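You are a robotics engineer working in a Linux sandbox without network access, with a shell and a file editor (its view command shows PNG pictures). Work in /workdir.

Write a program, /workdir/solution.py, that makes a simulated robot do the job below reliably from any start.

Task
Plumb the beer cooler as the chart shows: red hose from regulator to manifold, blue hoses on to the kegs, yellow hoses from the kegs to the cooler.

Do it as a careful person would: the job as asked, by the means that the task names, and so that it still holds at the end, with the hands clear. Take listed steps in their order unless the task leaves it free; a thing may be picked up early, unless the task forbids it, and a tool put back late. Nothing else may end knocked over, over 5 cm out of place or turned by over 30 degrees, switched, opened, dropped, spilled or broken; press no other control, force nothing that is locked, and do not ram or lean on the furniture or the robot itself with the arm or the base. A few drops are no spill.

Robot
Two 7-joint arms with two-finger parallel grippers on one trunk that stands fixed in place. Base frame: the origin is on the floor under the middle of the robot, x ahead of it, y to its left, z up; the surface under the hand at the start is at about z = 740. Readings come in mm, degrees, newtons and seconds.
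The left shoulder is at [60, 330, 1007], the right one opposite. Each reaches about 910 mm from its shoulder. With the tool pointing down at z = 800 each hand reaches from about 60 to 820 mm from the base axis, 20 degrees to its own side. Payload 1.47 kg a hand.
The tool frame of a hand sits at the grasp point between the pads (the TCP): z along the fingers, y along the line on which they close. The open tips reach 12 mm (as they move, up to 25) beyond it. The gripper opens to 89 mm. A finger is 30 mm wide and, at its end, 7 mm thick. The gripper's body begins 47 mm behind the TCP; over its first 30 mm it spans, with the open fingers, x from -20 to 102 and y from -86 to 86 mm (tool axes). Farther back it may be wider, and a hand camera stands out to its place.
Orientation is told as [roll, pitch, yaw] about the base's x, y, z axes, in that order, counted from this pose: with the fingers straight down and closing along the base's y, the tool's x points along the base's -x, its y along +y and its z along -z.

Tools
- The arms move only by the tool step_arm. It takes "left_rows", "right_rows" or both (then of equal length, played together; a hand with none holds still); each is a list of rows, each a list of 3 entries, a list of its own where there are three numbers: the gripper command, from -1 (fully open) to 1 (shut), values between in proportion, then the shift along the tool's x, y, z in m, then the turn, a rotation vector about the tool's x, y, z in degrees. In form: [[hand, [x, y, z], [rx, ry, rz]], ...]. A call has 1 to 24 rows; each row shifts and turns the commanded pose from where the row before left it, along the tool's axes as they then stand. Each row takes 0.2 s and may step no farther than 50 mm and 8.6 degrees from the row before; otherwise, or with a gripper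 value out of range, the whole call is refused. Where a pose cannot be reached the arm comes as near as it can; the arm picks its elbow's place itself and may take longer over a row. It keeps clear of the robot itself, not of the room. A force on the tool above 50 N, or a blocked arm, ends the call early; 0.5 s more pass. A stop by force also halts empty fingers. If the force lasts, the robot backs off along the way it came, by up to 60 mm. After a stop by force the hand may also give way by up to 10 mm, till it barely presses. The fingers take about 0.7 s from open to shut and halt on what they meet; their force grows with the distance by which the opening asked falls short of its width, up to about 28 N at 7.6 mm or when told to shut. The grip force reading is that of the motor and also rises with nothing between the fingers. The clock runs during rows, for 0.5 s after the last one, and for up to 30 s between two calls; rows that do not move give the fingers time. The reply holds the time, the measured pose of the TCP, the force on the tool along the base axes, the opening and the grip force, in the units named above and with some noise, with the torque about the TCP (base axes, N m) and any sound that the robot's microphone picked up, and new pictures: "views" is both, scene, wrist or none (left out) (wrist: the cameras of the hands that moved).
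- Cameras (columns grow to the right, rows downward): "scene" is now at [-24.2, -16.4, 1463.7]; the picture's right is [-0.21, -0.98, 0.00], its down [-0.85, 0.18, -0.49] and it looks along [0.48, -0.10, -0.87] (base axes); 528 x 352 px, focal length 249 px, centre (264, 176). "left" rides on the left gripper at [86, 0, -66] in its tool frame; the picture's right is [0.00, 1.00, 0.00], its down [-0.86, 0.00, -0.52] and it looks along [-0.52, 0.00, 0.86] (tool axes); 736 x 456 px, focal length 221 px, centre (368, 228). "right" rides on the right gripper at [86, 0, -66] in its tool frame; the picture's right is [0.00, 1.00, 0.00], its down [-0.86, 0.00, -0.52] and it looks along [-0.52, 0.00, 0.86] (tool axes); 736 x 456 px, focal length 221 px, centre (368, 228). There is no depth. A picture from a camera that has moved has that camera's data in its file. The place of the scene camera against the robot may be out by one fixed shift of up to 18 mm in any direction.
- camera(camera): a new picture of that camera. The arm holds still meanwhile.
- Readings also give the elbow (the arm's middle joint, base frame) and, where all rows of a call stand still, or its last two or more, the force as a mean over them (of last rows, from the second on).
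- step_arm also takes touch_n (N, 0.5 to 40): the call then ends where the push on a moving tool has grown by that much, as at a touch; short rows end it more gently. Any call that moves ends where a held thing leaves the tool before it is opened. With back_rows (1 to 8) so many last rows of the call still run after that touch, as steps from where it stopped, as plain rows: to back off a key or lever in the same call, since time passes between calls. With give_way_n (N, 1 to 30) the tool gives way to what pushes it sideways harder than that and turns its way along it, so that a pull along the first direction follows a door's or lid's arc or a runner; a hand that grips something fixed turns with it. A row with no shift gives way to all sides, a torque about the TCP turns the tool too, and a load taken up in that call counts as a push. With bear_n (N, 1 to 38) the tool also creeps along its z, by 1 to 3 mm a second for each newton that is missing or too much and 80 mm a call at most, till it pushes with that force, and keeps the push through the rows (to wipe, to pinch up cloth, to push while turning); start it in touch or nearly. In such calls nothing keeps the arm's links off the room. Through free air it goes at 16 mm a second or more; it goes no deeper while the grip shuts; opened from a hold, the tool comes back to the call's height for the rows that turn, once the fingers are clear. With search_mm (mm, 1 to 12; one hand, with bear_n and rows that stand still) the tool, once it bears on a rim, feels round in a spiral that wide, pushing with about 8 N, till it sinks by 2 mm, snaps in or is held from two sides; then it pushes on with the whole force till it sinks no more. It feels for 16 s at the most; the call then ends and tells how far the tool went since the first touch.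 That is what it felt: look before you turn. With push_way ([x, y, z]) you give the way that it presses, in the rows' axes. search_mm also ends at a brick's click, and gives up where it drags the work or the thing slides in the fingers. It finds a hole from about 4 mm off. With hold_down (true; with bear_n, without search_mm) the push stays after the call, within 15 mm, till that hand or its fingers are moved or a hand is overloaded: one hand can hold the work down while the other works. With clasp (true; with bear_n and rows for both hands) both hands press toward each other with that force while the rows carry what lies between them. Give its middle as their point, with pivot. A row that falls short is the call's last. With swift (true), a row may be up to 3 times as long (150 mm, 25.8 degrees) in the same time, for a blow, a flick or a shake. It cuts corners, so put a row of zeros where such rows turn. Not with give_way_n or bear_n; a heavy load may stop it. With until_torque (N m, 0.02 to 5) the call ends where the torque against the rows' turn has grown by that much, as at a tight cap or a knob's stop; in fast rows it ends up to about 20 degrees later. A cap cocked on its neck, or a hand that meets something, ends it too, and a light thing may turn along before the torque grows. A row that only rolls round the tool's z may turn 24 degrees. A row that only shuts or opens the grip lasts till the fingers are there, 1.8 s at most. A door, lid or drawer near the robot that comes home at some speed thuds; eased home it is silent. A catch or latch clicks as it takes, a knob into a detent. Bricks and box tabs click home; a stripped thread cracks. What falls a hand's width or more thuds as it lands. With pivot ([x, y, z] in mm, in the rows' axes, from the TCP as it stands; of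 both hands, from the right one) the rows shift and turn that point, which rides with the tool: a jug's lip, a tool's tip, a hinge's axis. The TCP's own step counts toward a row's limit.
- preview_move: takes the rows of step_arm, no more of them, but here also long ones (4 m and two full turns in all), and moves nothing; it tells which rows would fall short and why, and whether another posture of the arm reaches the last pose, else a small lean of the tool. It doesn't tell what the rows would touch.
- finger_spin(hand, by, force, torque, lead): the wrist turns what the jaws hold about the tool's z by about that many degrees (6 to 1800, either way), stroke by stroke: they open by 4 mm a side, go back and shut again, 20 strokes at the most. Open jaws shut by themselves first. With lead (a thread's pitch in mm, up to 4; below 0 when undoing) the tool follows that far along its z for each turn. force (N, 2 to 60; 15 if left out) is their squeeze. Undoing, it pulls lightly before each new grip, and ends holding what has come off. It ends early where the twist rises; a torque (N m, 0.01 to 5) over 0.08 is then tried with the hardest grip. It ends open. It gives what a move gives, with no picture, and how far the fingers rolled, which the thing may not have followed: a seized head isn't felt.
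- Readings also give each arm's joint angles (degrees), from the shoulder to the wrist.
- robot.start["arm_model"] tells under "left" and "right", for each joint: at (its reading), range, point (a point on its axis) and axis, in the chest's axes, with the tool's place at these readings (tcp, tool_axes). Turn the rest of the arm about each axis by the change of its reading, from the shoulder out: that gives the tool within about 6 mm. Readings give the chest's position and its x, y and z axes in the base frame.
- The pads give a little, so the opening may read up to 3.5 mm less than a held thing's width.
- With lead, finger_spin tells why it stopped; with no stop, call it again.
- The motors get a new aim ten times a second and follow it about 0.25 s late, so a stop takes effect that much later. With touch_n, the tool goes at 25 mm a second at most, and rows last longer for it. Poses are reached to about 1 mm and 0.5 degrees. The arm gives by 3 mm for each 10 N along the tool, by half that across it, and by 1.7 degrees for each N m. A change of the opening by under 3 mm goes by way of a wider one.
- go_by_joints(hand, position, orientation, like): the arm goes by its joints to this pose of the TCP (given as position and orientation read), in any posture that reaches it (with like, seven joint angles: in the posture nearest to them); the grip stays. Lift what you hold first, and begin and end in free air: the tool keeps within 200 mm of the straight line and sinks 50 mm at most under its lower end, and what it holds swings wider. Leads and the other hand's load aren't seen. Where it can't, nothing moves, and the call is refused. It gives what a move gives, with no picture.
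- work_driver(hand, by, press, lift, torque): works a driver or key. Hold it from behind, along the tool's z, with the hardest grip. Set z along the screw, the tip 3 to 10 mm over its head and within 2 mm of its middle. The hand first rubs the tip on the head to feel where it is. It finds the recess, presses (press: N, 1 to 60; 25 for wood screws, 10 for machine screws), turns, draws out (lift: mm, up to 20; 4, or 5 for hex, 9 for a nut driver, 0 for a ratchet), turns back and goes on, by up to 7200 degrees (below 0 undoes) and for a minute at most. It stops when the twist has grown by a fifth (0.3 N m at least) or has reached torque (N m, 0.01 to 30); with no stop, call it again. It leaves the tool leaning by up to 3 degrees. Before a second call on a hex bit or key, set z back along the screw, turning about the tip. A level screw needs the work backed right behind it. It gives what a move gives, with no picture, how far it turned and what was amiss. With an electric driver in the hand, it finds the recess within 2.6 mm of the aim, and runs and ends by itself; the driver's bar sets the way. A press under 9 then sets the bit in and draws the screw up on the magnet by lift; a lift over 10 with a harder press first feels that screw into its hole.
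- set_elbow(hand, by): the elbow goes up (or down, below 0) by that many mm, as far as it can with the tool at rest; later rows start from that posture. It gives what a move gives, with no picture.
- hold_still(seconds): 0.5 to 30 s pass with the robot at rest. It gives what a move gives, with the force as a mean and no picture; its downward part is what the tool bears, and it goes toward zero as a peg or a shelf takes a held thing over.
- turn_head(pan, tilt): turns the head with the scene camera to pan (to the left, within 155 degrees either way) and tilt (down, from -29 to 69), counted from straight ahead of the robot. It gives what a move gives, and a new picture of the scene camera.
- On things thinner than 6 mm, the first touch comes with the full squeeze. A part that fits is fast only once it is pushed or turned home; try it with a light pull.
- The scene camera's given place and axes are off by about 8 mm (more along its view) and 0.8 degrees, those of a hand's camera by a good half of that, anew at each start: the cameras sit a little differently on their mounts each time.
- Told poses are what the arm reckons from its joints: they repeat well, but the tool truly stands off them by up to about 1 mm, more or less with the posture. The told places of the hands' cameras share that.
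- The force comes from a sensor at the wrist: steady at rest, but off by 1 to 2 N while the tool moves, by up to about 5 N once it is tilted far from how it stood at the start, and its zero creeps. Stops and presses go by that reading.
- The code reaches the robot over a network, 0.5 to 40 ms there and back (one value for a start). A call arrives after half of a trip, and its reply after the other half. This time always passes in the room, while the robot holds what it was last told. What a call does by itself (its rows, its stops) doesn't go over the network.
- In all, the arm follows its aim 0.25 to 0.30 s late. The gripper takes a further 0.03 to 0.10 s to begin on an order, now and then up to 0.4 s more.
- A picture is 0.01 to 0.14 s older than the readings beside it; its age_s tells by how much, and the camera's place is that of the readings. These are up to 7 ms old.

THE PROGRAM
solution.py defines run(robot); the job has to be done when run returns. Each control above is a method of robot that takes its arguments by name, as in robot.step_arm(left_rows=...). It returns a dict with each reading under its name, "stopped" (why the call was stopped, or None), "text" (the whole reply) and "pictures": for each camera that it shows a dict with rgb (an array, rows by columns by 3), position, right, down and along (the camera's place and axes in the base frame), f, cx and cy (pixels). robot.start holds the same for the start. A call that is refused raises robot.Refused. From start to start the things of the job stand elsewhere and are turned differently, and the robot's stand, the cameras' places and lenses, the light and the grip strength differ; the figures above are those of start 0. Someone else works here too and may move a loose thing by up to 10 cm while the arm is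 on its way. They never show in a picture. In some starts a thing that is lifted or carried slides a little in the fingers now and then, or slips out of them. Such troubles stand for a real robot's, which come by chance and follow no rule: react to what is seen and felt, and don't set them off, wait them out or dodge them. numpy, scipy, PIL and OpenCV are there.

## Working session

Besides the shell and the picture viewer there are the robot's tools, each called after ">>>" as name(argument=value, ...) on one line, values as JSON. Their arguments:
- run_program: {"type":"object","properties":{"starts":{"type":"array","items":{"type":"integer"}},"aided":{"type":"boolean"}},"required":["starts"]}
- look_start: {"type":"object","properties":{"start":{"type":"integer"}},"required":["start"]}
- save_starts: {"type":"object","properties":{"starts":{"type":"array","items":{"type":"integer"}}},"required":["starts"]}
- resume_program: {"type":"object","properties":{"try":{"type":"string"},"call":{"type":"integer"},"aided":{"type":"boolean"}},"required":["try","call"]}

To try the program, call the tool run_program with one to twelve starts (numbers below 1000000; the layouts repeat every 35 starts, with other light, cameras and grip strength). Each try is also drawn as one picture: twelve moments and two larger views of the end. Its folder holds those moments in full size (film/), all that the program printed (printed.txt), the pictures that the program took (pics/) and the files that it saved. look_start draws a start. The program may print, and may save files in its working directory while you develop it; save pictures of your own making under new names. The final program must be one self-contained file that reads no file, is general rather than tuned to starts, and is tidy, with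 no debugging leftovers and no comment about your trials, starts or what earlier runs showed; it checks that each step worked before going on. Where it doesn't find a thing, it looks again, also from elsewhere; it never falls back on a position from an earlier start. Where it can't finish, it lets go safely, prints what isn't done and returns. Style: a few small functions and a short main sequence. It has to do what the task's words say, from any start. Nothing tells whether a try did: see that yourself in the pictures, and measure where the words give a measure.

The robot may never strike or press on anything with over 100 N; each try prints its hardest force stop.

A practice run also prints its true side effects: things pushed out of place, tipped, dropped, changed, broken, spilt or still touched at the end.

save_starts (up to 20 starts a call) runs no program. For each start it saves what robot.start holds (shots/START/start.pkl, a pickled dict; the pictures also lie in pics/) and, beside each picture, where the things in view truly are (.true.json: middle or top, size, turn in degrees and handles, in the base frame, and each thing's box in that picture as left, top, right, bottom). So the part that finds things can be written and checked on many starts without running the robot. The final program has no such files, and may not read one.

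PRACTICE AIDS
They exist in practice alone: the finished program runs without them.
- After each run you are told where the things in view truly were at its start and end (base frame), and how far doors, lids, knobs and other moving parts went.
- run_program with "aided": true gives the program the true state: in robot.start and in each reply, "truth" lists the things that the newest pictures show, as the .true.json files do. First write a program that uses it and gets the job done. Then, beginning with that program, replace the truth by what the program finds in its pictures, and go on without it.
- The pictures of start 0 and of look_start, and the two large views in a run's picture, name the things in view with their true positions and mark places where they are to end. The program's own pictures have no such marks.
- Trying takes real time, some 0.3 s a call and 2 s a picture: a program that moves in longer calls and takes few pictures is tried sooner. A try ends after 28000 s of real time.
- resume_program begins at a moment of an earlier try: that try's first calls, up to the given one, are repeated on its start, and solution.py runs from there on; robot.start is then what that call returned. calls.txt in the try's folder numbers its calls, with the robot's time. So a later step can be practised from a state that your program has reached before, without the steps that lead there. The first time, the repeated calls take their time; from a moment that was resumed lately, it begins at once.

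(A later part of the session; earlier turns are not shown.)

```bash
cd /workdir && cat p2_vision.py
```

```text
# ---------------------------------------------------------------- pictures

TOOL_IN_CAMERA = inv(np.array([[0, -.856, -.517, 86.4], [1, 0, 0, 0],
                               [0, -.517, .856, -66.4], [0, 0, 0, 1]]))


def tints(rgb):
    """How much each pixel has of each colour, from 0 to 1, whatever the light and the blur."""
    image = rgb.astype(np.float32)
    light = image.min(axis=2)
    r, g, b = np.moveaxis(image / np.median(image[light >= np.quantile(light, .7)], axis=0), 2, 0)
    hues = {"red": r - g - 1.5 * (g - b).clip(0), "blue": np.minimum(b - r, 2.5 * (b - g)),
            "yellow": np.minimum(r, g) - b - (r - 1.4 * g + .4 * b).clip(0),
            "orange": np.minimum(1.2 * (r - 1.3 * g), 3 * (g - b)), "green": np.minimum(g - r, 4 * (g - b))}
    maps = {}
    for name, hue in hues.items():
        tint = cv2.morphologyEx(hue / (np.max([r, g, b], 0) + .25).clip(.8) - .08, cv2.MORPH_CLOSE, np.ones((3, 3)))
        maps[name] = (1.25 * tint / cv2.dilate(tint, np.ones((7, 7))).clip(.25) - .1).clip(0, 1)
    return maps


class Camera:
    """A hand camera at the moment of a picture, with its mounting error taken out."""

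    def __init__(self, picture, frame=np.eye(4), mount=np.eye(4)):
        told = np.eye(4)
        told[:3] = np.column_stack([picture[k] for k in ("right", "down", "along", "position")])
        self.picture, self.tool = picture, frame @ told @ TOOL_IN_CAMERA
        self.place, self.inward = place_of(frame @ told @ mount), inv(frame @ told @ mount)

    def pixel_size(self, points):
        return transform(self.inward, points)[..., 2] / self.picture["f"]

    def pixels(self, points):
        local = transform(self.inward, points)
        centre = np.array([self.picture["cx"], self.picture["cy"]]) - .5
        return local[..., :2] / local[..., 2:].clip(1) * self.picture["f"] + centre

    def rays(self, columns, rows):
        local = [columns + .5 - self.picture["cx"], rows + .5 - self.picture["cy"],
                 np.full(len(rows), self.picture["f"])]
        return np.column_stack(local) @ self.inward[:3, :3]

    def sample(self, image, points, outside=0):
        """The image's values where the points appear in it."""
        pixels = self.pixels(points).clip(-9, 9999).astype(np.float32)
        values = cv2.remap(image, pixels.reshape(-1, *pixels.shape[-2:]), None, cv2.INTER_LINEAR,
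                           borderValue=outside)
        return values.reshape(pixels.shape[:-1])

    def uncovered(self, solids, frame=np.eye(4)):
        """A mask that is 0 where the solids appear and 1 elsewhere."""
        mask = np.ones(self.picture["rgb"].shape[:2], np.float32)
        for low, high, radius in solids:
            ring = [radius * pose(turn=(0, 0, yaw))[:3, 0] for yaw in range(0, 360, 20)]
            points = (lattice((low, high, 0))[:, None] + ring).reshape(-1, 3)
            outline = self.pixels(transform(frame, points)).round().astype(np.int32)
            cv2.fillConvexPoly(mask, cv2.convexHull(outline), 0)
        return cv2.erode(mask, np.ones((3, 3)))


class View(Camera):
    """A picture with, for each hose colour, where it shows and where it could be told."""

    def __init__(self, picture, frame, mount, gap):
        super().__init__(picture, frame, mount)
        self.tint = tints(picture["rgb"])
        free = self.uncovered(gripper_solids(gap)[:8], self.tool)
        free[int(self.pixels(transform(self.tool, (20, 0, -47)))[1]):] = 0
        alike = {"red": ["keg 2"], "blue": [], "yellow": ["keg 1", "regulator"]}
        self.known, self.unhidden, self.shown = {}, {}, {}
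        for colour, names in alike.items():
            other = np.max([self.tint[name] for name in CHART if name != colour], 0)
            shown = np.maximum(np.tanh(2.5 * cv2.GaussianBlur(self.tint[colour], (0, 0), 1)), .6 * other)
            self.known[colour] = free * self.uncovered([FIXTURES[name] for name in names])
            self.unhidden[colour] = self.known[colour] * (1 - other)
            self.shown[colour] = .75 + self.known[colour] * (shown - .75)
        self.open = self.uncovered([solid for name, solid in FIXTURES.items() if name != "chart"])

    def support(self, colour, points):
        """Near 1 where a hose of this colour shows at the points, near 0 where none can be."""
        hidden = (points[..., 0] > -5) * (1 - self.sample(self.open, points))
        return np.maximum(self.sample(self.shown[colour], points, .75), .7 * hidden)


# ---------------------------------------------------------------- finding the equipment

def dark_spots(rgb):
    """High near small round dark spots, such as the sockets."""
    grey, best = np.log(rgb.max(axis=2).astype(np.float32) + 15), 0
    for size in (1.5, 2.5, 4):
        smooth = cv2.GaussianBlur(grey, (0, 0), size)
        xx, yy, xy = (cv2.Sobel(smooth, -1, *d) * size ** 2 / 4 for d in ((2, 0), (0, 2), (1, 1)))
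        best = np.maximum(best, (xx + yy) / 2 - np.hypot((xx - yy) / 2, xy))
    return cv2.GaussianBlur(cv2.dilate((5 * best).clip(0, 1), np.ones((7, 7))), (0, 0), 2)


def rough_rig(pictures):
    """The equipment's [x, y, z, yaw] in the base frame, or None if it is not in the pictures."""
    marks = {"spots": list(SOCKETS.values()),
             "yellow": [(12, y, z) for y in (-42, 42) for z in (60, 90)] + [(10, 350, 76)],
             "orange": [(12, y, z) for y in (-212, -128) for z in (60, 90)],
             "green": [(50, y, z) for y in (-450, -300) for z in (110, 190)]}
    places = np.stack(np.meshgrid(np.arange(350., 800, 4), np.arange(-300., 300, 4)), -1)
    places = np.insert(places, 2, TABLE_HEIGHT, axis=2).reshape(-1, 1, 3)
    seen = [(Camera(p), dict(tints(p["rgb"]), spots=dark_spots(p["rgb"]))) for p in pictures]
    best, rig = 1.2, None
    for yaw in np.arange(-12, 12.1, 1.5):
        score = sum(camera.sample(maps[name], places + transform(pose(turn=(0, 0, yaw)), points)).mean(1)
                    for camera, maps in seen for name, points in marks.items()) / len(seen)
        if score.max() > best:
            best, rig = score.max(), np.append(places[score.argmax(), 0], yaw)
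    return rig


def find_hole(camera, socket, reach):
    """The pixel of the hole within reach mm of where the socket is expected, or None."""
    def face(half):
        z, y = np.mgrid[-3 * half:3 * half + 1, -3 * half:3 * half + 1] / 3
        return np.stack([0 * y, y, z], -1)
    disc = cv2.GaussianBlur((norm(face(8), axis=-1) > 3.6).astype(np.float32), (0, 0), 2.5)
    patch = camera.sample(camera.picture["rgb"].mean(2, np.float32), face(reach + 8) + socket)
    match = cv2.matchTemplate(patch, disc, cv2.TM_CCOEFF_NORMED)
    if patch.std() < 2 or match[2:-2, 2:-2].max() < max(.8, match.max()):
        return None
    peak = (match - match.max() + .03).clip(0)
    return camera.pixels(socket + np.tensordot(peak, face(reach)) / peak.sum())


def fit_rig(shots, rig):
    """Fits the equipment's place and both camera mounts to the holes in (hand index, picture).

    Returns the base's pose in the equipment's frame and the mounts, or None if the fit is poor.
    """
    def unpack(v):
        return inv(pose(v[:3], (0, 0, v[3]))), [pose(m[:3], m[3:]) for m in v[4:].reshape(2, 6)]

    def cameras(v):
        frame, mounts = unpack(v)
        return [Camera(picture, frame, mounts[hand]) for hand, picture in shots]

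    def errors(v):
        expected = [camera.pixels(sockets) for camera in cameras(v)]
        return np.concatenate([expected[i][j] - pixel for i, j, pixel in holes] + [.3 * (v - start) / spread])

    sockets = np.array(list(SOCKETS.values()), float)
    values = start = np.append(rig, np.zeros(12))
    spread = np.array([20, 20, .5, 3] + 2 * [6, 6, 6, .5, .5, .5])
    for reach in (18, 10, 5):
        holes = [(i, j, pixel) for i, camera in enumerate(cameras(values))
                 for j, socket in enumerate(sockets)
                 if (pixel := find_hole(camera, socket, reach)) is not None]
        values = least_squares(errors, values, loss="soft_l1", f_scale=.5).x
    misses = norm(errors(values)[:2 * len(holes)].reshape(-1, 2), axis=1)
    good = [(shots[i][0], j) for (i, j, _), miss in zip(holes, misses) if miss < 1]
    enough = all(sum(hand == side for hand, _ in good) >= 15 for side in (0, 1))
    return unpack(values) if enough and len({j for _, j in good}) == len(sockets) else None


# ---------------------------------------------------------------- finding hoses and plugs

def hose_cloud(views, colour):
    """Points [x, y, z, radius] along the middle of all that has this colour in the views."""
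    widths = [cv2.distanceTransform(np.uint8(view.tint[colour] > .5), cv2.DIST_L2, 5) for view in views]
    heights, found = np.arange(3., 215, 2), []
    for view, width in zip(views, widths):
        ridge = (width > 1) & (width > cv2.dilate(width, np.ones((3, 3))) - .3)
        rows, columns = np.nonzero(ridge * view.known[colour])
        _, spaced = np.unique(rows // 3 * 999 + columns // 3, return_index=True)
        rays = view.rays(columns[spaced], rows[spaced])
        rays = rays[unit(rays)[:, 2] < -.3]
        if not len(rays):
            continue
        points = view.place + rays[:, None] * ((heights - view.place[2]) / rays[:, 2:])[..., None]
        radii = np.array([v.sample(w, points) * v.pixel_size(points) for v, w in zip(views, widths)])
        known = np.array([v.sample(v.known[colour], points) > .9 for v in views])
        agreed = np.where(known, (radii / radii[views.index(view)].clip(2)).clip(0, 1), .7)
        score = (agreed.mean(0) + agreed.min(0)) / 2 - .1 * (heights / 20).clip(0, 1)
        score[(known.sum(0) < 2) | (points[..., 0] > 120)] = 0
        best = np.arange(len(rays)), score.argmax(1)
        radius = (np.sort(np.where(known, radii, np.inf), 0)[1] - .7).clip(HOSE_RADIUS, BARREL_RADIUS)
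        found.append(np.column_stack([points[best], radius[best]])[score[best] > .5])
    cloud = np.vstack(found + [np.empty((0, 4))])
    cloud = cloud[(distance_to(FIXTURES.values(), cloud[:, :3]) > 2) & (cloud[:, 0] > TABLE_EDGE - 30)]
    return cloud[cKDTree(cloud[:, :3]).query_ball_point(cloud[:, :3], 6, return_length=True) >= 3]


def draw_plugs(view, plugs, rays):
    """For each plug pose, the colour that it would show along the rays, and its surroundings."""
    centre, axis = plugs[:, None, :3, 3] - view.place, plugs[:, None, :3, 0]
    cosine = (axis * rays).sum(-1).clip(-.99, .99)
    sine = np.sqrt(1 - cosine ** 2)
    across = abs((np.cross(centre, axis) * rays).sum(-1)) / sine
    along = (cosine * (centre * rays).sum(-1) - (centre * axis).sum(-1)) / sine ** 2
    blur = 1 + 2 * view.pixel_size(centre + view.place).clip(0)

    def cover(back, front, radius):
        ends = (np.minimum(along - back, front - along) * sine
                + np.sqrt((radius ** 2 - across ** 2).clip(0)) * abs(cosine))
        return (ends / blur + .5).clip(0, 1) * ((radius - across) / blur + .5).clip(0, 1)

    hose, collar = cover(TAIL - 25, TAIL, HOSE_RADIUS), cover(TAIL, BARREL_BACK, 5)
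    barrel, pin = cover(BARREL_BACK, BARREL_FRONT, BARREL_RADIUS), cover(BARREL_FRONT, TIP, 3)
    from_front = (barrel + (1 - barrel) * hose * (1 - collar)) * (1 - pin)
    from_behind = hose + (1 - hose) * barrel * (1 - collar)
    return (np.where(cosine < 0, from_front, from_behind),
            np.maximum(cover(TAIL - 22, TIP, 7), cover(BARREL_BACK - 5, BARREL_FRONT + 5, 12)))


def plug_rays(view, plugs):
    """For each plug pose, rays from the camera that cover it evenly."""
    along, across = np.mgrid[-48:31:1.5, -12:12.1:1.5].reshape(2, -1, 1)
    centre, axis = plugs[:, None, :3, 3] - view.place, plugs[:, None, :3, 0]
    return unit(centre + along * axis + across * unit(np.cross(centre, axis)))


def compare(view, colour, plugs, rays, others=()):
    """The colour drawn less the colour seen along the rays, and how much each ray counts."""
    drawing, weight = draw_plugs(view, plugs, rays)
    for other in others:
        drawing = 1 - (1 - drawing) * (1 - draw_plugs(view, other.reshape(-1, 4, 4), rays)[0])
    points = view.place + 100 * rays
    return drawing - view.sample(view.tint[colour], points), weight * view.sample(view.unhidden[colour], points)


def misfit(views, colour, plugs, others=(), excess=1):
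    """For each pose, near 0 if the views show a plug there and about 1 if they show nothing.

    With excess 0, more of the colour beside the plug is not held against it.
    """
    plugs = np.array(plugs)
    errors, weights = np.concatenate([compare(view, colour, plugs, plug_rays(view, plugs), others)
                                      for view in views], -1)
    return (2.5 * (weights * errors.clip(-excess) ** 2).sum(1) + 20) / (weights.sum(1) + 20)


def fit_plug(views, colour, guess, others=(), spread=(20, 20, 20, 10, 60)):
    """The plug pose that matches the views, near the guess by [x, y, z, pitch, yaw] of spread."""
    values, steps = np.zeros(5), np.diag([.3, .3, .3, 1, 1])
    for _ in range(12):
        trials = np.vstack([values, values + steps])
        plugs = np.array([guess @ pose(v[:3], (0, *v[3:])) for v in trials])
        errors, weights = np.concatenate([compare(view, colour, plugs, plug_rays(view, plugs[:1]), others)
                                          for view in views], -1)
        sunk = (BARREL_RADIUS - plugs[:, 2, 3:] - plugs[:, 2, :1] * (BARREL_BACK, BARREL_FRONT)).clip(0)
        now, *nudged = np.hstack([errors * np.sqrt(weights[0]), trials / spread, sunk])
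        change = np.linalg.lstsq((nudged - now).T / steps.diagonal(), -now, rcond=None)[0]
        values += change
        if norm(change / steps.diagonal()) < .15:
            break
    return guess @ pose(values[:3], (0, *values[3:]))


def upright(place, axis):
    """The pose without roll whose x lies along the axis."""
    return pose(place, (0, -np.degrees(np.arcsin(unit(axis)[2])), bearing(axis)))


def home_pose(socket):
    return pose(np.subtract(SOCKETS[socket], (BARREL_FRONT, 0, 0)))


def core(plug):
    """Points along the axis of a plug's barrel."""
    return transform(plug, [(x, 0, 0) for x in range(-12, 13, 4)])


def overlap(plug, others):
    return any(cdist(core(plug), core(other)).min() < 10 for other in others)


def fit_group(views, colour, plugs):
    """Fits one plug, or two that touch: the misfit of the worse one and their poses."""
    for _ in range(len(plugs) ** 2):
        plugs = [*plugs[1:], fit_plug(views, colour, plugs[0], plugs[1:])]
    error = misfit(views, colour, plugs, [np.array(plugs[::-1])] if plugs[1:] else []).max()
    return error + overlap(plugs[0], plugs[1:]), plugs


def plug_candidates(views, colour, cloud):
    """Single plugs fitted at the thick places of the cloud, and pairs where one fits poorly."""
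    turns = np.array([pose(turn=(0, pitch, yaw)) for pitch in (0, -30, 30, 60) for yaw in range(0, 360, 24)])
    seeds, fits = [], []
    for point in sorted(cloud[cloud[:, 3] > 5.3], key=lambda point: -point[3]):
        if len(seeds) < 24 and all(norm(point[:3] - seed) > 8 for seed in seeds):
            seeds.append(point[:3])
    for seed in seeds:
        guesses = pose(seed) @ turns
        fits.append(fit_group(views, colour, [guesses[misfit(views, colour, guesses).argmin()]]))
        if .16 < fits[-1][0] < .6:
            twins = np.array([guesses @ pose((0, side * BARREL_RADIUS, 0)) for side in (-1, 1)])
            fits += [fit_group(views, colour, twins[:, i])
                     for i in misfit(views, colour, twins[0], twins[1:]).argsort()[:4]]
    return [plug for error, plugs in sorted(fits, key=lambda fit: fit[0]) if error < .36 for plug in plugs]


def find_plugs(views, colour, cloud, seated):
    """The poses of the plugs of this colour other than the seated ones, the clearest first."""
    plugs = list(seated)
    for plug in plug_candidates(views, colour, cloud):
        if len(plugs) < len(sockets_of(colour)) and not overlap(plug, plugs):
            plugs.append(plug)
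    for i in range(len(seated), len(plugs)):
        others = beside(plugs[i], plugs)
        ways = [fit_plug(views, colour, plugs[i] @ pose(turn=(0, 0, yaw)), others) for yaw in (0, 180)]
        costs = 60 * misfit(views, colour, ways, others) + [trace(views, colour, way)[1][0] for way in ways]
        plugs[i] = settled(ways[costs.argmin()])
    return plugs[len(seated):]


def settled(plug):
    """The plug's pose without roll, and flat on the table if it nearly is."""
    flat = plug[2, 3] + abs(plug[2, 0]) * BARREL_FRONT < BARREL_RADIUS + 2.2
    return upright((*plug[:2, 3], BARREL_RADIUS if flat else plug[2, 3]), plug[:3, 0] * (1, 1, not flat))


def beside(plug, plugs):
    return [other for other in plugs if 5 < apart(plug, other) < 60]


def sockets_of(colour):
    return [socket for line in CHART[colour] for socket in line]


def trace(views, colour, plug, share=.5):
    """Follows a share of the hose from a plug by beam search: the paths, best first, and their costs.

    The hose may bend sharply only near its middle.
    """
    step, length = 6, HOSE_LENGTH[colour]
    paths, costs = transform(plug, [[(TAIL + step, 0, 0), (TAIL, 0, 0)]]), np.zeros(1)
    for gone in np.arange(0, share * length, step):
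        heading = unit(paths[:, -1] - paths[:, -2])[:, None]
        options = unit(heading + RANDOM.normal(size=(len(paths), 16, 3)) * np.linspace(0, .35, 16)[:, None])
        points = paths[:, -1:] + step * options
        gaps = 1 - np.array([view.support(colour, points) for view in views])
        bends = np.interp(abs(gone - length / 2), (30, 80), (1, 5)) * np.square(options - heading).sum(-1)
        sunk = .1 * (HOSE_RADIUS - points[..., 2]).clip(0, 3)
        total = (costs[:, None] + gaps.mean(0) + gaps.max(0) ** 2 + bends + sunk).ravel()
        cells = ((points + 9 * options) // 3 @ (1, 1e3, 1e6) + points // 6 @ (1e9, 1e11, 1e13)).ravel()
        order = total.argsort()
        keep = order[np.sort(np.unique(cells[order], return_index=True)[1])[:1000]]
        paths = np.concatenate([paths[keep // 16], points.reshape(-1, 1, 3)[keep]], 1)
        costs = total[keep]
    return paths, costs


def join(half, other):
    """The cost and the path of the best hose that two traced halves make."""
    (paths, costs), (other_paths, other_costs) = half, other
    total = (costs[:, None] + other_costs + cdist(paths[:, -1], other_paths[:, -1]) / 6
             + cdist(paths[:, -1] - paths[:, -2], other_paths[:, -2] - other_paths[:, -1]) / 3)
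    i, j = np.unravel_index(total.argmin(), total.shape)
    return total[i, j], np.vstack([paths[i], other_paths[j, -2::-1]])
```

```bash
cd /workdir && sed -n 1,420p p4_act.py
```

```text
# ---------------------------------------------------------------- looking round

def locate_equipment(hands):
    """Finds the equipment and the cameras' mounting errors, and gives both to the hands."""
    shots, rig = [], None
    for index, hand in enumerate(hands):
        hands[1 - index].park()
        hand.park()
        hand.travel(tool((330, 100 * hand.sign, 1020)))
        shots.append((index, hand.picture()))
        rig = rough_rig([picture for _, picture in shots[:1] + shots[-1:]])
        if rig is None:
            raise Trouble("the equipment is not in sight")
        for x, y, z, roll, pitch, yaw in ((-110, 80, 190, 0, -25, 0), (-120, 60, 240, 0, -20, -20),
                                          (-130, 160, 160, 25, -25, 10), (-130, 260, 160, 0, -15, 20),
                                          (-140, 200, 160, 0, -15, 50), (-140, 130, 180, 0, 0, 100)):
            hand.move(pose(rig[:3], (0, 0, rig[3])) @ tool((x, y * hand.sign, z), (roll * hand.sign, pitch, yaw * hand.sign)))
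            shots.append((index, hand.picture()))
        hand.move(shifted(hand.aim, z=100))
    fit = fit_rig(shots, rig)
    if fit is None:
        raise Trouble("the sockets are not all in sight")
    for hand, mount in zip(hands, fit[1]):
        hand.reframe(fit[0], mount)


def survey(hands, colour, offset):
    """Four views from above of the part of the table where the hoses of this colour lie."""
    for hand in hands:
        hand.park()
    hand, middle, views = hands[colour == "yellow"], {"red": 180, "blue": 70, "yellow": -210}[colour], []
    for x, y, pitch in ((-70, 80, 0), (-195, 130, 15), (-195, -60, 15), (-70, -130, 0)):
        hand.travel(tool((x, middle + offset + y * hand.sign, SAFE_HEIGHT), (0, pitch, 180)))
        views.append(hand.look())
    return views


def pairings(items):
    if not items:
        yield []
    for other in items[1:]:
        for rest in pairings([item for item in items[1:] if item != other]):
            yield [(items[0], other)] + rest


# A plug (None if it is hidden), the socket that it belongs in and the path of its hose.
Job = namedtuple("Job", "plug socket path")


class Scene:
    """What a survey shows of the hoses of one colour."""

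    def __init__(self, views, colour, snapped):
        self.views, self.colour = views, colour
        clouds = {name: hose_cloud(views, name) for name in CHART}
        self.seated = [socket for socket in sockets_of(colour) if socket in snapped and self.holds(socket)]
        self.empty = [socket for socket in sockets_of(colour) if socket not in self.seated]
        self.loose = find_plugs(views, colour, clouds[colour], [*map(home_pose, self.seated)])
        barrels = [np.insert(core(plug), 3, BARREL_RADIUS, axis=1) for plug in self.loose]
        self.cloud = np.vstack([*clouds.values(), *barrels])
        self.solids = [*FIXTURES.values()] + [
            (*transform(home_pose(socket), [(TAIL, 0, 0), (0, 0, 0)]), BARREL_RADIUS)
            for socket in snapped if socket not in self.empty]

    def holds(self, socket):
        """Whether a plug is seen to sit home in the socket."""
        plug = fit_plug(self.views, self.colour, home_pose(socket), spread=(5, .5, .2, 1, 1))
        note(' holds', socket, inv(home_pose(socket)) @ plug, misfit(self.views, self.colour, [plug], excess=0))
        return (misfit(self.views, self.colour, [plug], excess=0)[0] < .4
                and home_pose(socket)[0, 3] - plug[0, 3] < 3.5)

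    def pairs(self, doubt):
        """The hoses as (end, other end, path); an end is a socket, a loose plug or None if hidden."""
        plugs, count = [*map(home_pose, self.seated), *self.loose], len(sockets_of(self.colour))
        ends = self.seated + self.loose + [None] * count
        halves = [trace(self.views, self.colour, plug) for plug in plugs]
        costs, paths = defaultdict(lambda: 45), {}
        for i, j in itertools.combinations(range(len(plugs)), 2):
            cost, paths[i, j] = join(halves[i], halves[j])
            if j < len(self.seated):
                likely = PARTNER[ends[i]] == ends[j]
            else:
                likely = apart(plugs[i], plugs[j]) < 55 and plugs[i][:3, 0] @ plugs[j][:3, 0] > .9
            costs[i, j] = min(cost, 60) - 8 * likely
        options = sorted((sum(costs[pair] for pair in pairs), pairs) for pairs in pairings([*range(count)]))
        note(' costs', {p: round(c) for p, c in costs.items()}, options[0][1])
        if len(self.seated) % 2 and options[1:] and options[1][0] - options[0][0] < doubt:
            raise Trouble("the hoses cannot be told apart")
        return [(ends[i], ends[j], paths[i, j] if costs[i, j] < 45 else trace(self.views, self.colour, plugs[i], .85)[0][0])
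                for i, j in options[0][1] if i < len(plugs)]

    def jobs(self, doubt):
        """For each unfinished hose its possible next jobs: a begun hose first, then the hindmost."""
        free = [line[0] for line in CHART[self.colour] if {*line} <= {*self.empty}]
        begun, fresh = [], []
        for end, other, path in self.pairs(doubt):
            if not isinstance(end, str) and free:
                fresh.append([Job(end, free[0], path), Job(other, free[0], path[::-1])])
            elif isinstance(end, str) and not isinstance(other, str) and PARTNER[end] in self.empty:
                begun.append([Job(other, PARTNER[end], path[::-1])])
        return begun + sorted(fresh, key=lambda jobs: -sum(job.path[0, 0] for job in jobs))

    def other_than(self, path):
        """The cloud without this stretch of hose and the plugs at its ends."""
        ends = [path[end] + np.outer(range(8), path[end] - path[before]) for end, before in ((0, 1), (-1, -2))]
        return self.cloud[~near(self.cloud, np.vstack([path, *ends]), 9)]

    def tangled(self, job):
        """Whether a hose with both ends loose touches another, with which it may be woven."""
        note(' tangle', near(self.other_than(job.path), job.path, 13).sum())
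        return PARTNER[job.socket] in self.empty and near(self.other_than(job.path), job.path, 13).sum() > 8

    def clear_of_solids(self, at, opening):
        points = np.vstack([lattice(solid, 7) for solid in gripper_solids(opening)])
        return distance_to(self.solids, transform(at, points)).min() > 2

    def room(self, grasp):
        """The distance to other hoses: from the fingertips, and from the parts that could hook one."""
        own = (near(self.cloud, grasp.job.path[max(0, grasp.index - 6):grasp.index + 7], 7)
               | near(self.cloud, core(grasp.target), grasp.width / 2 + 2))
        local = transform(inv(grasp.target @ grasp.hold), self.cloud[~own, :3])
        room = distance_to(gripper_solids(grasp.opening), local) - self.cloud[~own, 3]
        return room[local[:, 2] > 0].min(initial=20), np.sort([*room[local[:, 2] < -25], 20, 20, 20])[2]


def near(cloud, points, reach):
    """Which of the cloud's points are near any of the points; heights count less, as they are less sure."""
    return cdist(cloud[:, :3], points, w=(1, 1, .25)).min(1, initial=np.inf) < reach


# ---------------------------------------------------------------- choosing a grasp

# The target is the plug (index 0) or a piece of its path; hold is the tool's pose in the target's frame.
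Grasp = namedtuple("Grasp", "job target width hold opening index")


def plug_grasps(job):
    holds = [pose((x, 0, 0), (roll, pitch, 0)) @ tool((0, 0, height), (0, 0, flip)) for flip in (180, 0)
             for x, roll, pitch, height in ((-7, 0, 0, 18.5), (-8, 0, -15, 21.5), (-7, 14, 0, 21.5), (-7, -14, 0, 21.5))]
    return [Grasp(job, job.plug, 2 * BARREL_RADIUS, hold, opening, 0)
            for hold in holds for opening in (28, 22) if job.plug is not None]


def hose_grasps(scene, job):
    grasps = []
    for i in range(4, len(job.path) // 2 + 1):
        piece, rest = job.path[i - 2:i + 3], np.delete(job.path, np.s_[max(0, i - 6):i + 7], axis=0)
        shown = np.mean([view.support(scene.colour, piece) for view in scene.views])
        level = abs(piece[0, 2] - piece[-1, 2]) < 12 and -3 < piece[2, 2] < 60
        if shown > .8 and level and cdist(piece[:, :2], rest[:, :2]).min() > 11:
            spot = raised(upright(piece.mean(0), (piece[0] - piece[-1]) * (1, 1, 0)), HOSE_RADIUS)
            holds = [tool((0, 0, FINGERTIP - min(spot[2, 3], 9)), (0, 0, flip)) for flip in (180, 0)]
            grasps += [Grasp(job, spot, 2 * HOSE_RADIUS, hold, opening, i) for hold in holds for opening in (20, 12)]
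    return grasps


def uncurled(job):
    """Whether the hose will bend toward its other socket. Plugged in against its bend, it curls."""
    bend = np.cross(job.path, np.roll(job.path, -1, 0))[:, 2].sum()
    return bend * (SOCKETS[job.socket][1] - SOCKETS[PARTNER[job.socket]][1]) > 0


def hover(grasp):
    """The tool pose from which the target is looked at closely."""
    return grasp.target @ grasp.hold @ pose((-15, 0, -70))


def ranked(scene, grasps, misses, squeeze, index=0):
    """The grasps that have room, the best first, favouring those near the index."""
    scored = []
    for grasp in grasps:
        low, high = scene.room(grasp)
        missed = sum(apart(miss, grasp.target) < 15 for miss in misses)
        score = (min(low, 4) + min(high, 15) / 8 + grasp.opening / 8 + 4 * (uncurled(grasp.job) and not grasp.index) + grasp.hold[0, 0] / 2
                 - 8 * norm(grasp.hold[:2, 2]) - abs(grasp.index - index) / 4 - 3 * missed)
        if low > -squeeze and high > 4 and missed < 2:
            scored.append((score, grasp, low, high))
    for score, grasp, low, high in sorted(scored, key=lambda entry: -entry[0]):
        if all(scene.clear_of_solids(at, grasp.opening) for at in (grasp.target @ grasp.hold, hover(grasp))):
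            note('  option', grasp.target @ grasp.hold, grasp.opening, low, high, score)
            yield grasp


def seat(grasp):
    """The tool's pose when the held plug is home."""
    roll = np.degrees(np.arcsin(grasp.hold[1, 2]))
    return home_pose(grasp.job.socket) @ pose(turn=(-roll, 0, 0)) @ grasp.hold


def way_out(at):
    """Poses that lift what is held at this tool pose, first drawing it back if it is at a socket."""
    at_socket = any(norm(place_of(at) - np.add(place, (-25, 0, 18))) < 15 for place in SOCKETS.values())
    free = shifted(at, x=-25 * at_socket)
    return [free, free @ pose((0, 0, -30))]


def way_to_socket(scene, grasp):
    """Poses from the grasp to a place before the socket, round the equipment and over the hoses.

    A hose's first plug goes high, so that the bend swings clear of what lies on the table.
    """
    poses, goal = way_out(grasp.target @ grasp.hold), shifted(seat(grasp), x=-45, z=35)
    ends = [shifted(end, x=min(0, -115 - end[0, 3])) for end in (poses[-1], goal)]
    passed = cdist(scene.cloud[:, :2], np.linspace(ends[0][:2, 3], ends[1][:2, 3], 20)).min(1) < 50
    top = scene.cloud[passed, 2].max(initial=135 * (PARTNER[grasp.job.socket] in scene.empty))
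    return [*poses, ends[0], *(raised(end, top + 45) for end in ends), ends[1], goal]


def elbow_room(points, cloud, enough=40):
    """How far the points are from the cloud on the table's plane; a raised hose needs a wider berth."""
    gaps = cdist(points.reshape(-1, 3)[:, :2], cloud[:, :2]) - (cloud[:, 2] - 25).clip(0, 45)
    return gaps.min(1, initial=enough).reshape(points.shape[:-1])


def outside(points, margin=0):
    """How far the points are outside the open middle of the table."""
    return distance_to([((TABLE_EDGE + 80, -350, -999), (-110, 400, 999), margin)], points).clip(0)


def way_aside(scene, grasp):
    """Poses that swing the held leg of a hose so that its plug comes to lie in the open."""
    path, at = grasp.job.path, grasp.target @ grasp.hold
    leg = path[:len(path) // 2]
    others = scene.other_than(leg)
    moves = [pose((x, y, 0)) @ turned(np.eye(4), (0, 0, yaw), leg[-1])
             for x, y, yaw in RANDOM.normal(size=(3000, 3)) * (60, 60, 30)]
    marks = np.array([4 * leg[0] - 3 * leg[1], place_of(at), transform(at, (85, 0, 0)), leg[-1]])
    plug, grip, camera, bend = moved = np.stack([transform(move, marks) for move in moves], 1)
    shifts = norm(moved - marks[:, None], axis=2)
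    stretch = (norm(bend - path[-1], axis=1) - norm(leg[-1] - path[-1])).clip(0)
    score = (elbow_room(plug, others) + elbow_room(plug - bend + leg[-1], path[-20:]) + elbow_room(grip, others) / 2
             + elbow_room(camera, others[others[:, 2] > 60], 0)
             - outside(plug) - outside(grip, 30) - outside(camera, 80) - outside(bend, 70) / 2
             + shifts[1].clip(0, 45) - (.06, 0, .03, .15) @ shifts - stretch * (PARTNER[grasp.job.socket] in scene.seated))
    return [raised(moves[score.argmax()] @ at, at[2, 3] + 30)]


def way_clear(scene, grasp):
    """Poses that lift a hose by its bend until it hangs free, and lay it out clear of the others."""
    path, at, reach = grasp.job.path, grasp.target @ grasp.hold, HOSE_LENGTH[scene.colour] / 2 + 30
    middle, side = len(path) // 2, SOCKETS[grasp.job.socket][1]
    lying = upright(path[middle] * (1, 1, 0), (path[middle - 12] + path[middle + 12] - 2 * path[middle]) * (1, 1, 0))
    draws = RANDOM.uniform((TABLE_EDGE, -250, -40), (-80, 250, 40), (1500, 3))
    spots = [pose((x, side + y, 0), (0, 0, yaw - 90 * np.sign(side))) for x, y, yaw in draws]
    spines = np.array([transform(spot, np.linspace(0, (reach, 0, 0), 9)) for spot in spots])
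    room = elbow_room(spines, scene.other_than(path)[::3], 60)
    score = (room.min(1) + room.mean(1) + room[:, -1] - outside(spines[:, -1], 20) * 3 - outside(spines[:, 0], 40) * 3
             - abs(draws) @ (0, .03, .1))
    spot = spots[score.argmax()]
    goal, height = spot @ inv(lying) @ at, reach + 40 + 6 * (middle - grasp.index)
    arc = [shifted(goal, *spot[:2, 0] * .8 * reach * (1 - np.sin(angle)), height * np.cos(angle))
           for angle in np.radians([0, 25, 45, 65, 85])]
    return [shifted(at, x=min(0, -130 - at[0, 3]), z=z) for z in (60, height)] + arc


def able_hand(hands, grasp, way):
    """A hand that can make the grasp and go on along the way, or None."""
    stops = [grasp.target @ grasp.hold, *way]
    for hand in sorted(hands, key=lambda hand: max(map(hand.stretch, stops))):
        if all(180 < hand.stretch(stop) < 700 for stop in stops):
            hands[hand is hands[0]].park()
            if hand.reaches(hand.way(stops[0]) + way):
                return hand
    return None


def choices(scene, misses, failures, untangle):
    """Yields (action, grasp, way) for what could be done next, the most useful first."""
    hoses = scene.jobs(doubt=6 - 2 * failures)
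    middle = HOSE_LENGTH[scene.colour] // 12

    def best(grasps, index=0):
        return ranked(scene, grasps, misses, 1 + failures, index)

    if untangle and hoses and scene.tangled(hoses[0][0]):
        grasps = [grasp for jobs in hoses for job in jobs if scene.tangled(job) for grasp in hose_grasps(scene, job)]
        for grasp in best([grasp for grasp in grasps if grasp.index > middle / 3], middle):
            yield draw_out, grasp, way_clear(scene, grasp)
    for jobs in hoses[:1 + failures // 2]:
        grasps = [grasp for job in jobs for grasp in plug_grasps(job)]
        for grasp in best(grasps):
            yield plug_in, grasp, way_to_socket(scene, grasp) + [seat(grasp)]
        for grasp in best(grasps + [grasp for job in jobs for grasp in hose_grasps(scene, job)]):
            yield lay_aside, grasp, way_aside(scene, grasp)


def plan(hands, scene, options):
    """The first of the options that is clear of the equipment and that a hand can do, with that hand."""
    for action, grasp, way in itertools.islice(options, 60):
        if all(scene.clear_of_solids(at, 28) for at in way) and (hand := able_hand(hands, grasp, way)):
            return hand, action, grasp, way
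    raise Trouble("no plug can be taken")


# ---------------------------------------------------------------- handling a plug

def sight_plug(view, scene, plug):
    """The plug's pose by a close look, which also tells whether it has been moved."""
    others = beside(plug, scene.loose)
    seen = fit_plug([view], scene.colour, plug, others, spread=(10, 10, .2, 1, 30))
    note('close', misfit([view], scene.colour, [seen], others), misfit([view], scene.colour, [seen], excess=0), 'moved', inv(plug) @ seen)
    if misfit([view], scene.colour, [seen], excess=0)[0] > .35 or apart(seen, plug) > 8:
        raise Trouble("the plug is no longer there")
    return seen if misfit([view], scene.colour, [seen], others)[0] < .25 else plug


def sight_hose(view, scene, spot):
    """The pose of a piece of hose by a close look, which also tells whether it has been moved."""
    strip = np.array([(x, y, 0) for x in range(-12, 13, 3) for y in (-3, -1.5, 0, 1.5, 3)])
    guesses = [spot @ pose((0, y, 0), (0, 0, yaw)) for y in np.arange(-5, 5.1, .5) for yaw in range(-16, 17, 4)]
    shown = view.sample(view.tint[scene.colour], np.array([transform(guess, strip) for guess in guesses])).mean(1)
    note('close', shown.max(), 'moved', inv(spot) @ guesses[shown.argmax()])
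    if shown.max() < .5:
        raise Trouble("the hose is no longer there")
    return guesses[shown.argmax()]


def feel(hand, *goals, force=6):
    """Goes through the poses until it meets resistance, and tells how far from the last it ended."""
    with suppress(Trouble):
        hand.move(*goals, step=5, touch_n=force)
    return apart(hand.pose, goals[-1])


def check_held(hand, grasp):
    if not grasp.width - 4 < hand.gap < 2 * BARREL_RADIUS + 2:
        raise Trouble("the fingers do not hold it")


def pick(hand, scene, grasp):
    hand.travel(hover(grasp))
    sight = sight_plug if grasp.target is grasp.job.plug else sight_hose
    at = sight(hand.look(), scene, grasp.target) @ grasp.hold
    hand.move(at @ pose((0, 0, -26)), touch_n=10)
    hand.grip(grasp.opening)
    if feel(hand, at) > 3.5:
        raise Trouble("something is under the fingers")
    hand.grip(0)
    check_held(hand, grasp)


def push(hand, poses, **options):
    hand.play(poses, bear_n=20, push_way=hand.aim[0, :3].tolist(), **options)


def insert(hand, colour, grasp):
    """Pushes the held plug into its socket until it snaps, rocking it if it sticks."""
    check_held(hand, grasp)
    view, mouth, home = hand.look(), SOCKETS[grasp.job.socket], home_pose(grasp.job.socket)
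    plug = fit_plug([view], colour, view.tool @ inv(seat(grasp)) @ home, spread=(5, .3, 1, 2, .3))
    goal = home @ inv(plug) @ view.tool
    note('in hand', misfit([view], colour, [plug]), inv(home) @ seat(grasp) @ inv(view.tool) @ plug)
    if apart(goal, seat(grasp)) > 6:
        raise Trouble("the plug sits badly in the fingers")
    hand.move(turned(shifted(goal, x=BARREL_FRONT - TIP - 5), (0, -2, 0), mouth), touch_n=10)
    hand.sounds = ""
    push(hand, [hand.aim] * 4, search_mm=6)
    for turn in ((0, -5, 0), (0, 0, 4), (0, 10, 0)):
        if "snap" not in hand.sounds:
            check_held(hand, grasp)
            note('wiggle', turn, inv(goal) @ hand.pose)
            push(hand, [turned(hand.aim, np.multiply(turn, np.sin(phase)), mouth)
                        for phase in np.linspace(0, 2 * np.pi, 17)])
    note('depth', place_of(hand.pose) - place_of(goal))
    if "snap" not in hand.sounds:
        hand.move(shifted(hand.aim, x=-40), step=10)
        raise Trouble("the plug did not snap in")


def set_down(hand):
    feel(hand, shifted(hand.aim, z=FINGERTIP + 3 - hand.aim[2, 3]))


def lay_aside(hand, scene, grasp, way):
    """Swings what the hand holds aside, as far as the hose allows."""
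    lift = way_out(hand.aim)
    feel(hand, *lift, raised(way[-1], lift[-1][2, 3]), force=8)
    set_down(hand)


def draw_out(hand, scene, grasp, way):
    """Draws the held hose out from among the others, unless it is caught, and lays it down."""
    if feel(hand, *way[:2], force=8) < 10:
        hand.move(*way[2:], step=15)
    set_down(hand)


def plug_in(hand, scene, grasp, way):
    """Takes the held plug to its socket and pushes it home, or else puts it back on the table."""
    try:
        hand.move(*way[:-1], step=25)
        insert(hand, scene.colour, grasp)
    except Trouble:
        if hand.gap > 2:
            lay_aside(hand, scene, grasp, way_aside(scene, grasp))
        raise


def let_go(hand, opening):
    """Opens the fingers and rises, backing out from under a hose that catches on the camera."""
    hand.grip(opening)
    if feel(hand, hand.aim @ pose((0, 0, -60)), force=8) > 10:
        feel(hand, hand.aim @ pose((0, 0, 10)), hand.aim @ pose((-100, 0, 10)), force=8)
    hand.move(raised(hand.aim, SAFE_HEIGHT))


def carry_out(scene, hand, action, grasp, way):
    """Makes the grasp and does the action. The hand ends empty whatever happens."""
    try:
        pick(hand, scene, grasp)
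        action(hand, scene, grasp, way)
    finally:
        let_go(hand, max(grasp.opening, grasp.width + 12))


def connect(hands, colour, snapped):
    """Plugs in what is missing of one colour, keeping the set of filled sockets up to date.
```

```bash
cd /workdir && sed -n 421,900p p4_act.py; cat dev.py
```

```text
    Returns whether all was right at the first look.
    """
    misses, failures, drawn = [], 0, 0
    for attempt in itertools.count():
        try:
            scene = Scene(survey(hands, colour, RANDOM.uniform(-70, 70) * (failures > 0)), colour, snapped)
            if not scene.empty or attempt >= 6 + 4 * len(sockets_of(colour)) or failures > 6:
                return attempt, scene.empty
            hand, action, grasp, way = plan(hands, scene, choices(scene, misses, failures, drawn < 3))
            #EXP
            misses.append(grasp.target)
            carry_out(scene, hand, action, grasp, way)
            drawn += action is draw_out
            if action is plug_in:
                snapped.add(grasp.job.socket)
                misses, failures, drawn = [], 0, 0
        except Trouble as trouble:
            note("!! TROUBLE", colour, trouble)
            failures += 1


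def run(robot):
    hands, snapped = [Hand(robot, "left"), Hand(robot, "right")], set()
    locate_equipment(hands)
    results = [connect(hands, colour, snapped) for colour in CHART]
    for hand in hands:
        hand.park()
    print("not done:", results)


# ================= dev wrapper (not in the final file)
import pickle as _pk, time as _tm, traceback as _tb
np.set_printoptions(precision=2, suppress=True, linewidth=200)
_LOG = open('log.txt', 'w'); _S = {'n': 0, 't': 0, 'truth': None, 'k': 0}
def _f(x):
    if isinstance(x, np.ndarray) and x.shape == (4, 4) and np.allclose(x[3], [0, 0, 0, 1]):
        m = x @ np.diag([-1, 1, -1, 1]) if x[2, 2] < 0 else x
        return '<%.1f %.1f %.1f|%.1f %.1f %.1f>' % (*x[:3, 3], *Rotation.from_matrix(m[:3, :3]).as_euler('xyz', degrees=True))
    if isinstance(x, np.ndarray): return str(x.round(2).tolist()) if x.size <= 40 else 'array%s' % (x.shape,)
    if isinstance(x, (list, tuple, set)): return '[' + ' '.join(_f(i) for i in x) + ']'
    if isinstance(x, Hand): return x.side
    if isinstance(x, Camera): return 'V%s' % x.picture.get('n')
    if isinstance(x, dict): return 'pic' if 'rgb' in x else '{' + ' '.join(f'{k}:{_f(v)}' for k, v in x.items()) + '}'
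    if isinstance(x, (float, np.floating)): return '%.2f' % x
    return str(x)
def note(*a): print(' '.join(_f(x) for x in a), file=_LOG, flush=True)
class _Robot:
    def __init__(s, r): s.r = r; s.start = r.start; s.Refused = r.Refused
    def __getattr__(s, name):
        def call(**k):
            _S['n'] += 1
            try: r = getattr(s.r, name)(**k)
            except s.r.Refused as e: note('   #%d' % _S['n'], name, 'REFUSED', e); raise
            side = k.get('hand') or ('left' if 'left_rows' in k else 'right'); rows = k.get(side + '_rows', [])
            for p in (r.get('pictures') or {}).values(): p['n'] = _S['n']; p['gap'] = r.get(side + '_finger_gap'); p['truth'] = r.get('truth')
            if r.get('pictures'): _S['truth'] = r.get('truth')
            _S['t'] = r.get('time', _S['t'])
            if name == 'preview_move': note('   #%d' % _S['n'], 'preview', side, r['text'][:230])
            elif side + '_position' in r:
                note('   #%d' % _S['n'], 't%.0f' % _S['t'], side[0].upper(), name if name != 'step_arm' else len(rows), *[f'{a}' for a in k if a in ('touch_n', 'bear_n', 'search_mm', 'views')],
                     _S.get('frame', np.eye(4)) @ tool(r[side + '_position'], r[side + '_orientation']), 'F', np.array(r[side + '_wrist_force']), 'gap', str(r[side + '_finger_gap']),
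                     'J', np.array(r[side + '_joint angles'])[[0, 2, 6]].astype(int), *(['HEARD', r['heard']] if r.get('heard') else []), *(['STOP', r['stopped'][:110]] if r.get('stopped') else []),
                     *[v for a, v in r.items() if a.startswith('the ')], *(['SHORT'] if 'short' in r['text'] else []))
            return r
        return call
def _trace(name):
    g = globals()[name]
    def w(*a, **k):
        t = _tm.process_time()
        if name == 'carry_out': note('==', a[1], a[0].colour, a[3].job.socket, {plug_in: 'INSERT', lay_aside: 'DRAG', draw_out: 'LIFT'}[a[2]], *a[3][1:], 'uncurled', uncurled(a[3].job), a[4][-1])
        if name == 'lay_down': note('lay_down')
        try: r = g(*a, **k)
        except Trouble as e:
            if name == 'plug_in': note('!! TROUBLE', e)
            raise
        if name == 'fit_rig':
            _pk.dump((a, r), open('cal.pkl', 'wb'))
            if r is not None: _S['frame'] = r[0]; note('rig', inv(r[0]), r[1])
        elif name == 'find_plugs':
            note('SURVEY', a[1], a[0])
            tr = {tuple(t['centre']) for v in a[0] for t in v.picture['truth'] or [] if t['name'] == a[1] + ' hose plug'}
            T = transform(_S['frame'], np.array(list(tr)).reshape(-1, 3))
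            for p in r: note(' plug', a[1], p, 'mis', misfit(a[0], a[1], [p])[0], *(['err', transform(p, (2, 0, 0)) - T[norm(T - transform(p, (2, 0, 0)), axis=1).argmin()]] if tr else []))
            for q in T:
                if all(norm(q - place_of(p)) > 8 for p in r + a[3]): note(' MISSED', q)
        elif name == 'plan': note(name, 'cpu %.1f' % (_tm.process_time() - t))
        return r
    globals()[name] = w
for _n in 'fit_rig find_plugs plan carry_out'.split():
    if _n in globals(): _trace(_n)
_look = Hand.look; _VIEWS = []
def _look2(s):
    v = _look(s); _VIEWS.append(dict({k: x for k, x in v.picture.items() if k != 'rgb'}, side=s.side, frame=s.frame, mount=s.mount)); return v
Hand.look = _look2
_run = run
def run(robot):
    try: _run(_Robot(robot))
    except Exception: note(_tb.format_exc()); print(_tb.format_exc()[-600:])
    _pk.dump(_VIEWS, open('views.pkl', 'wb'))
```

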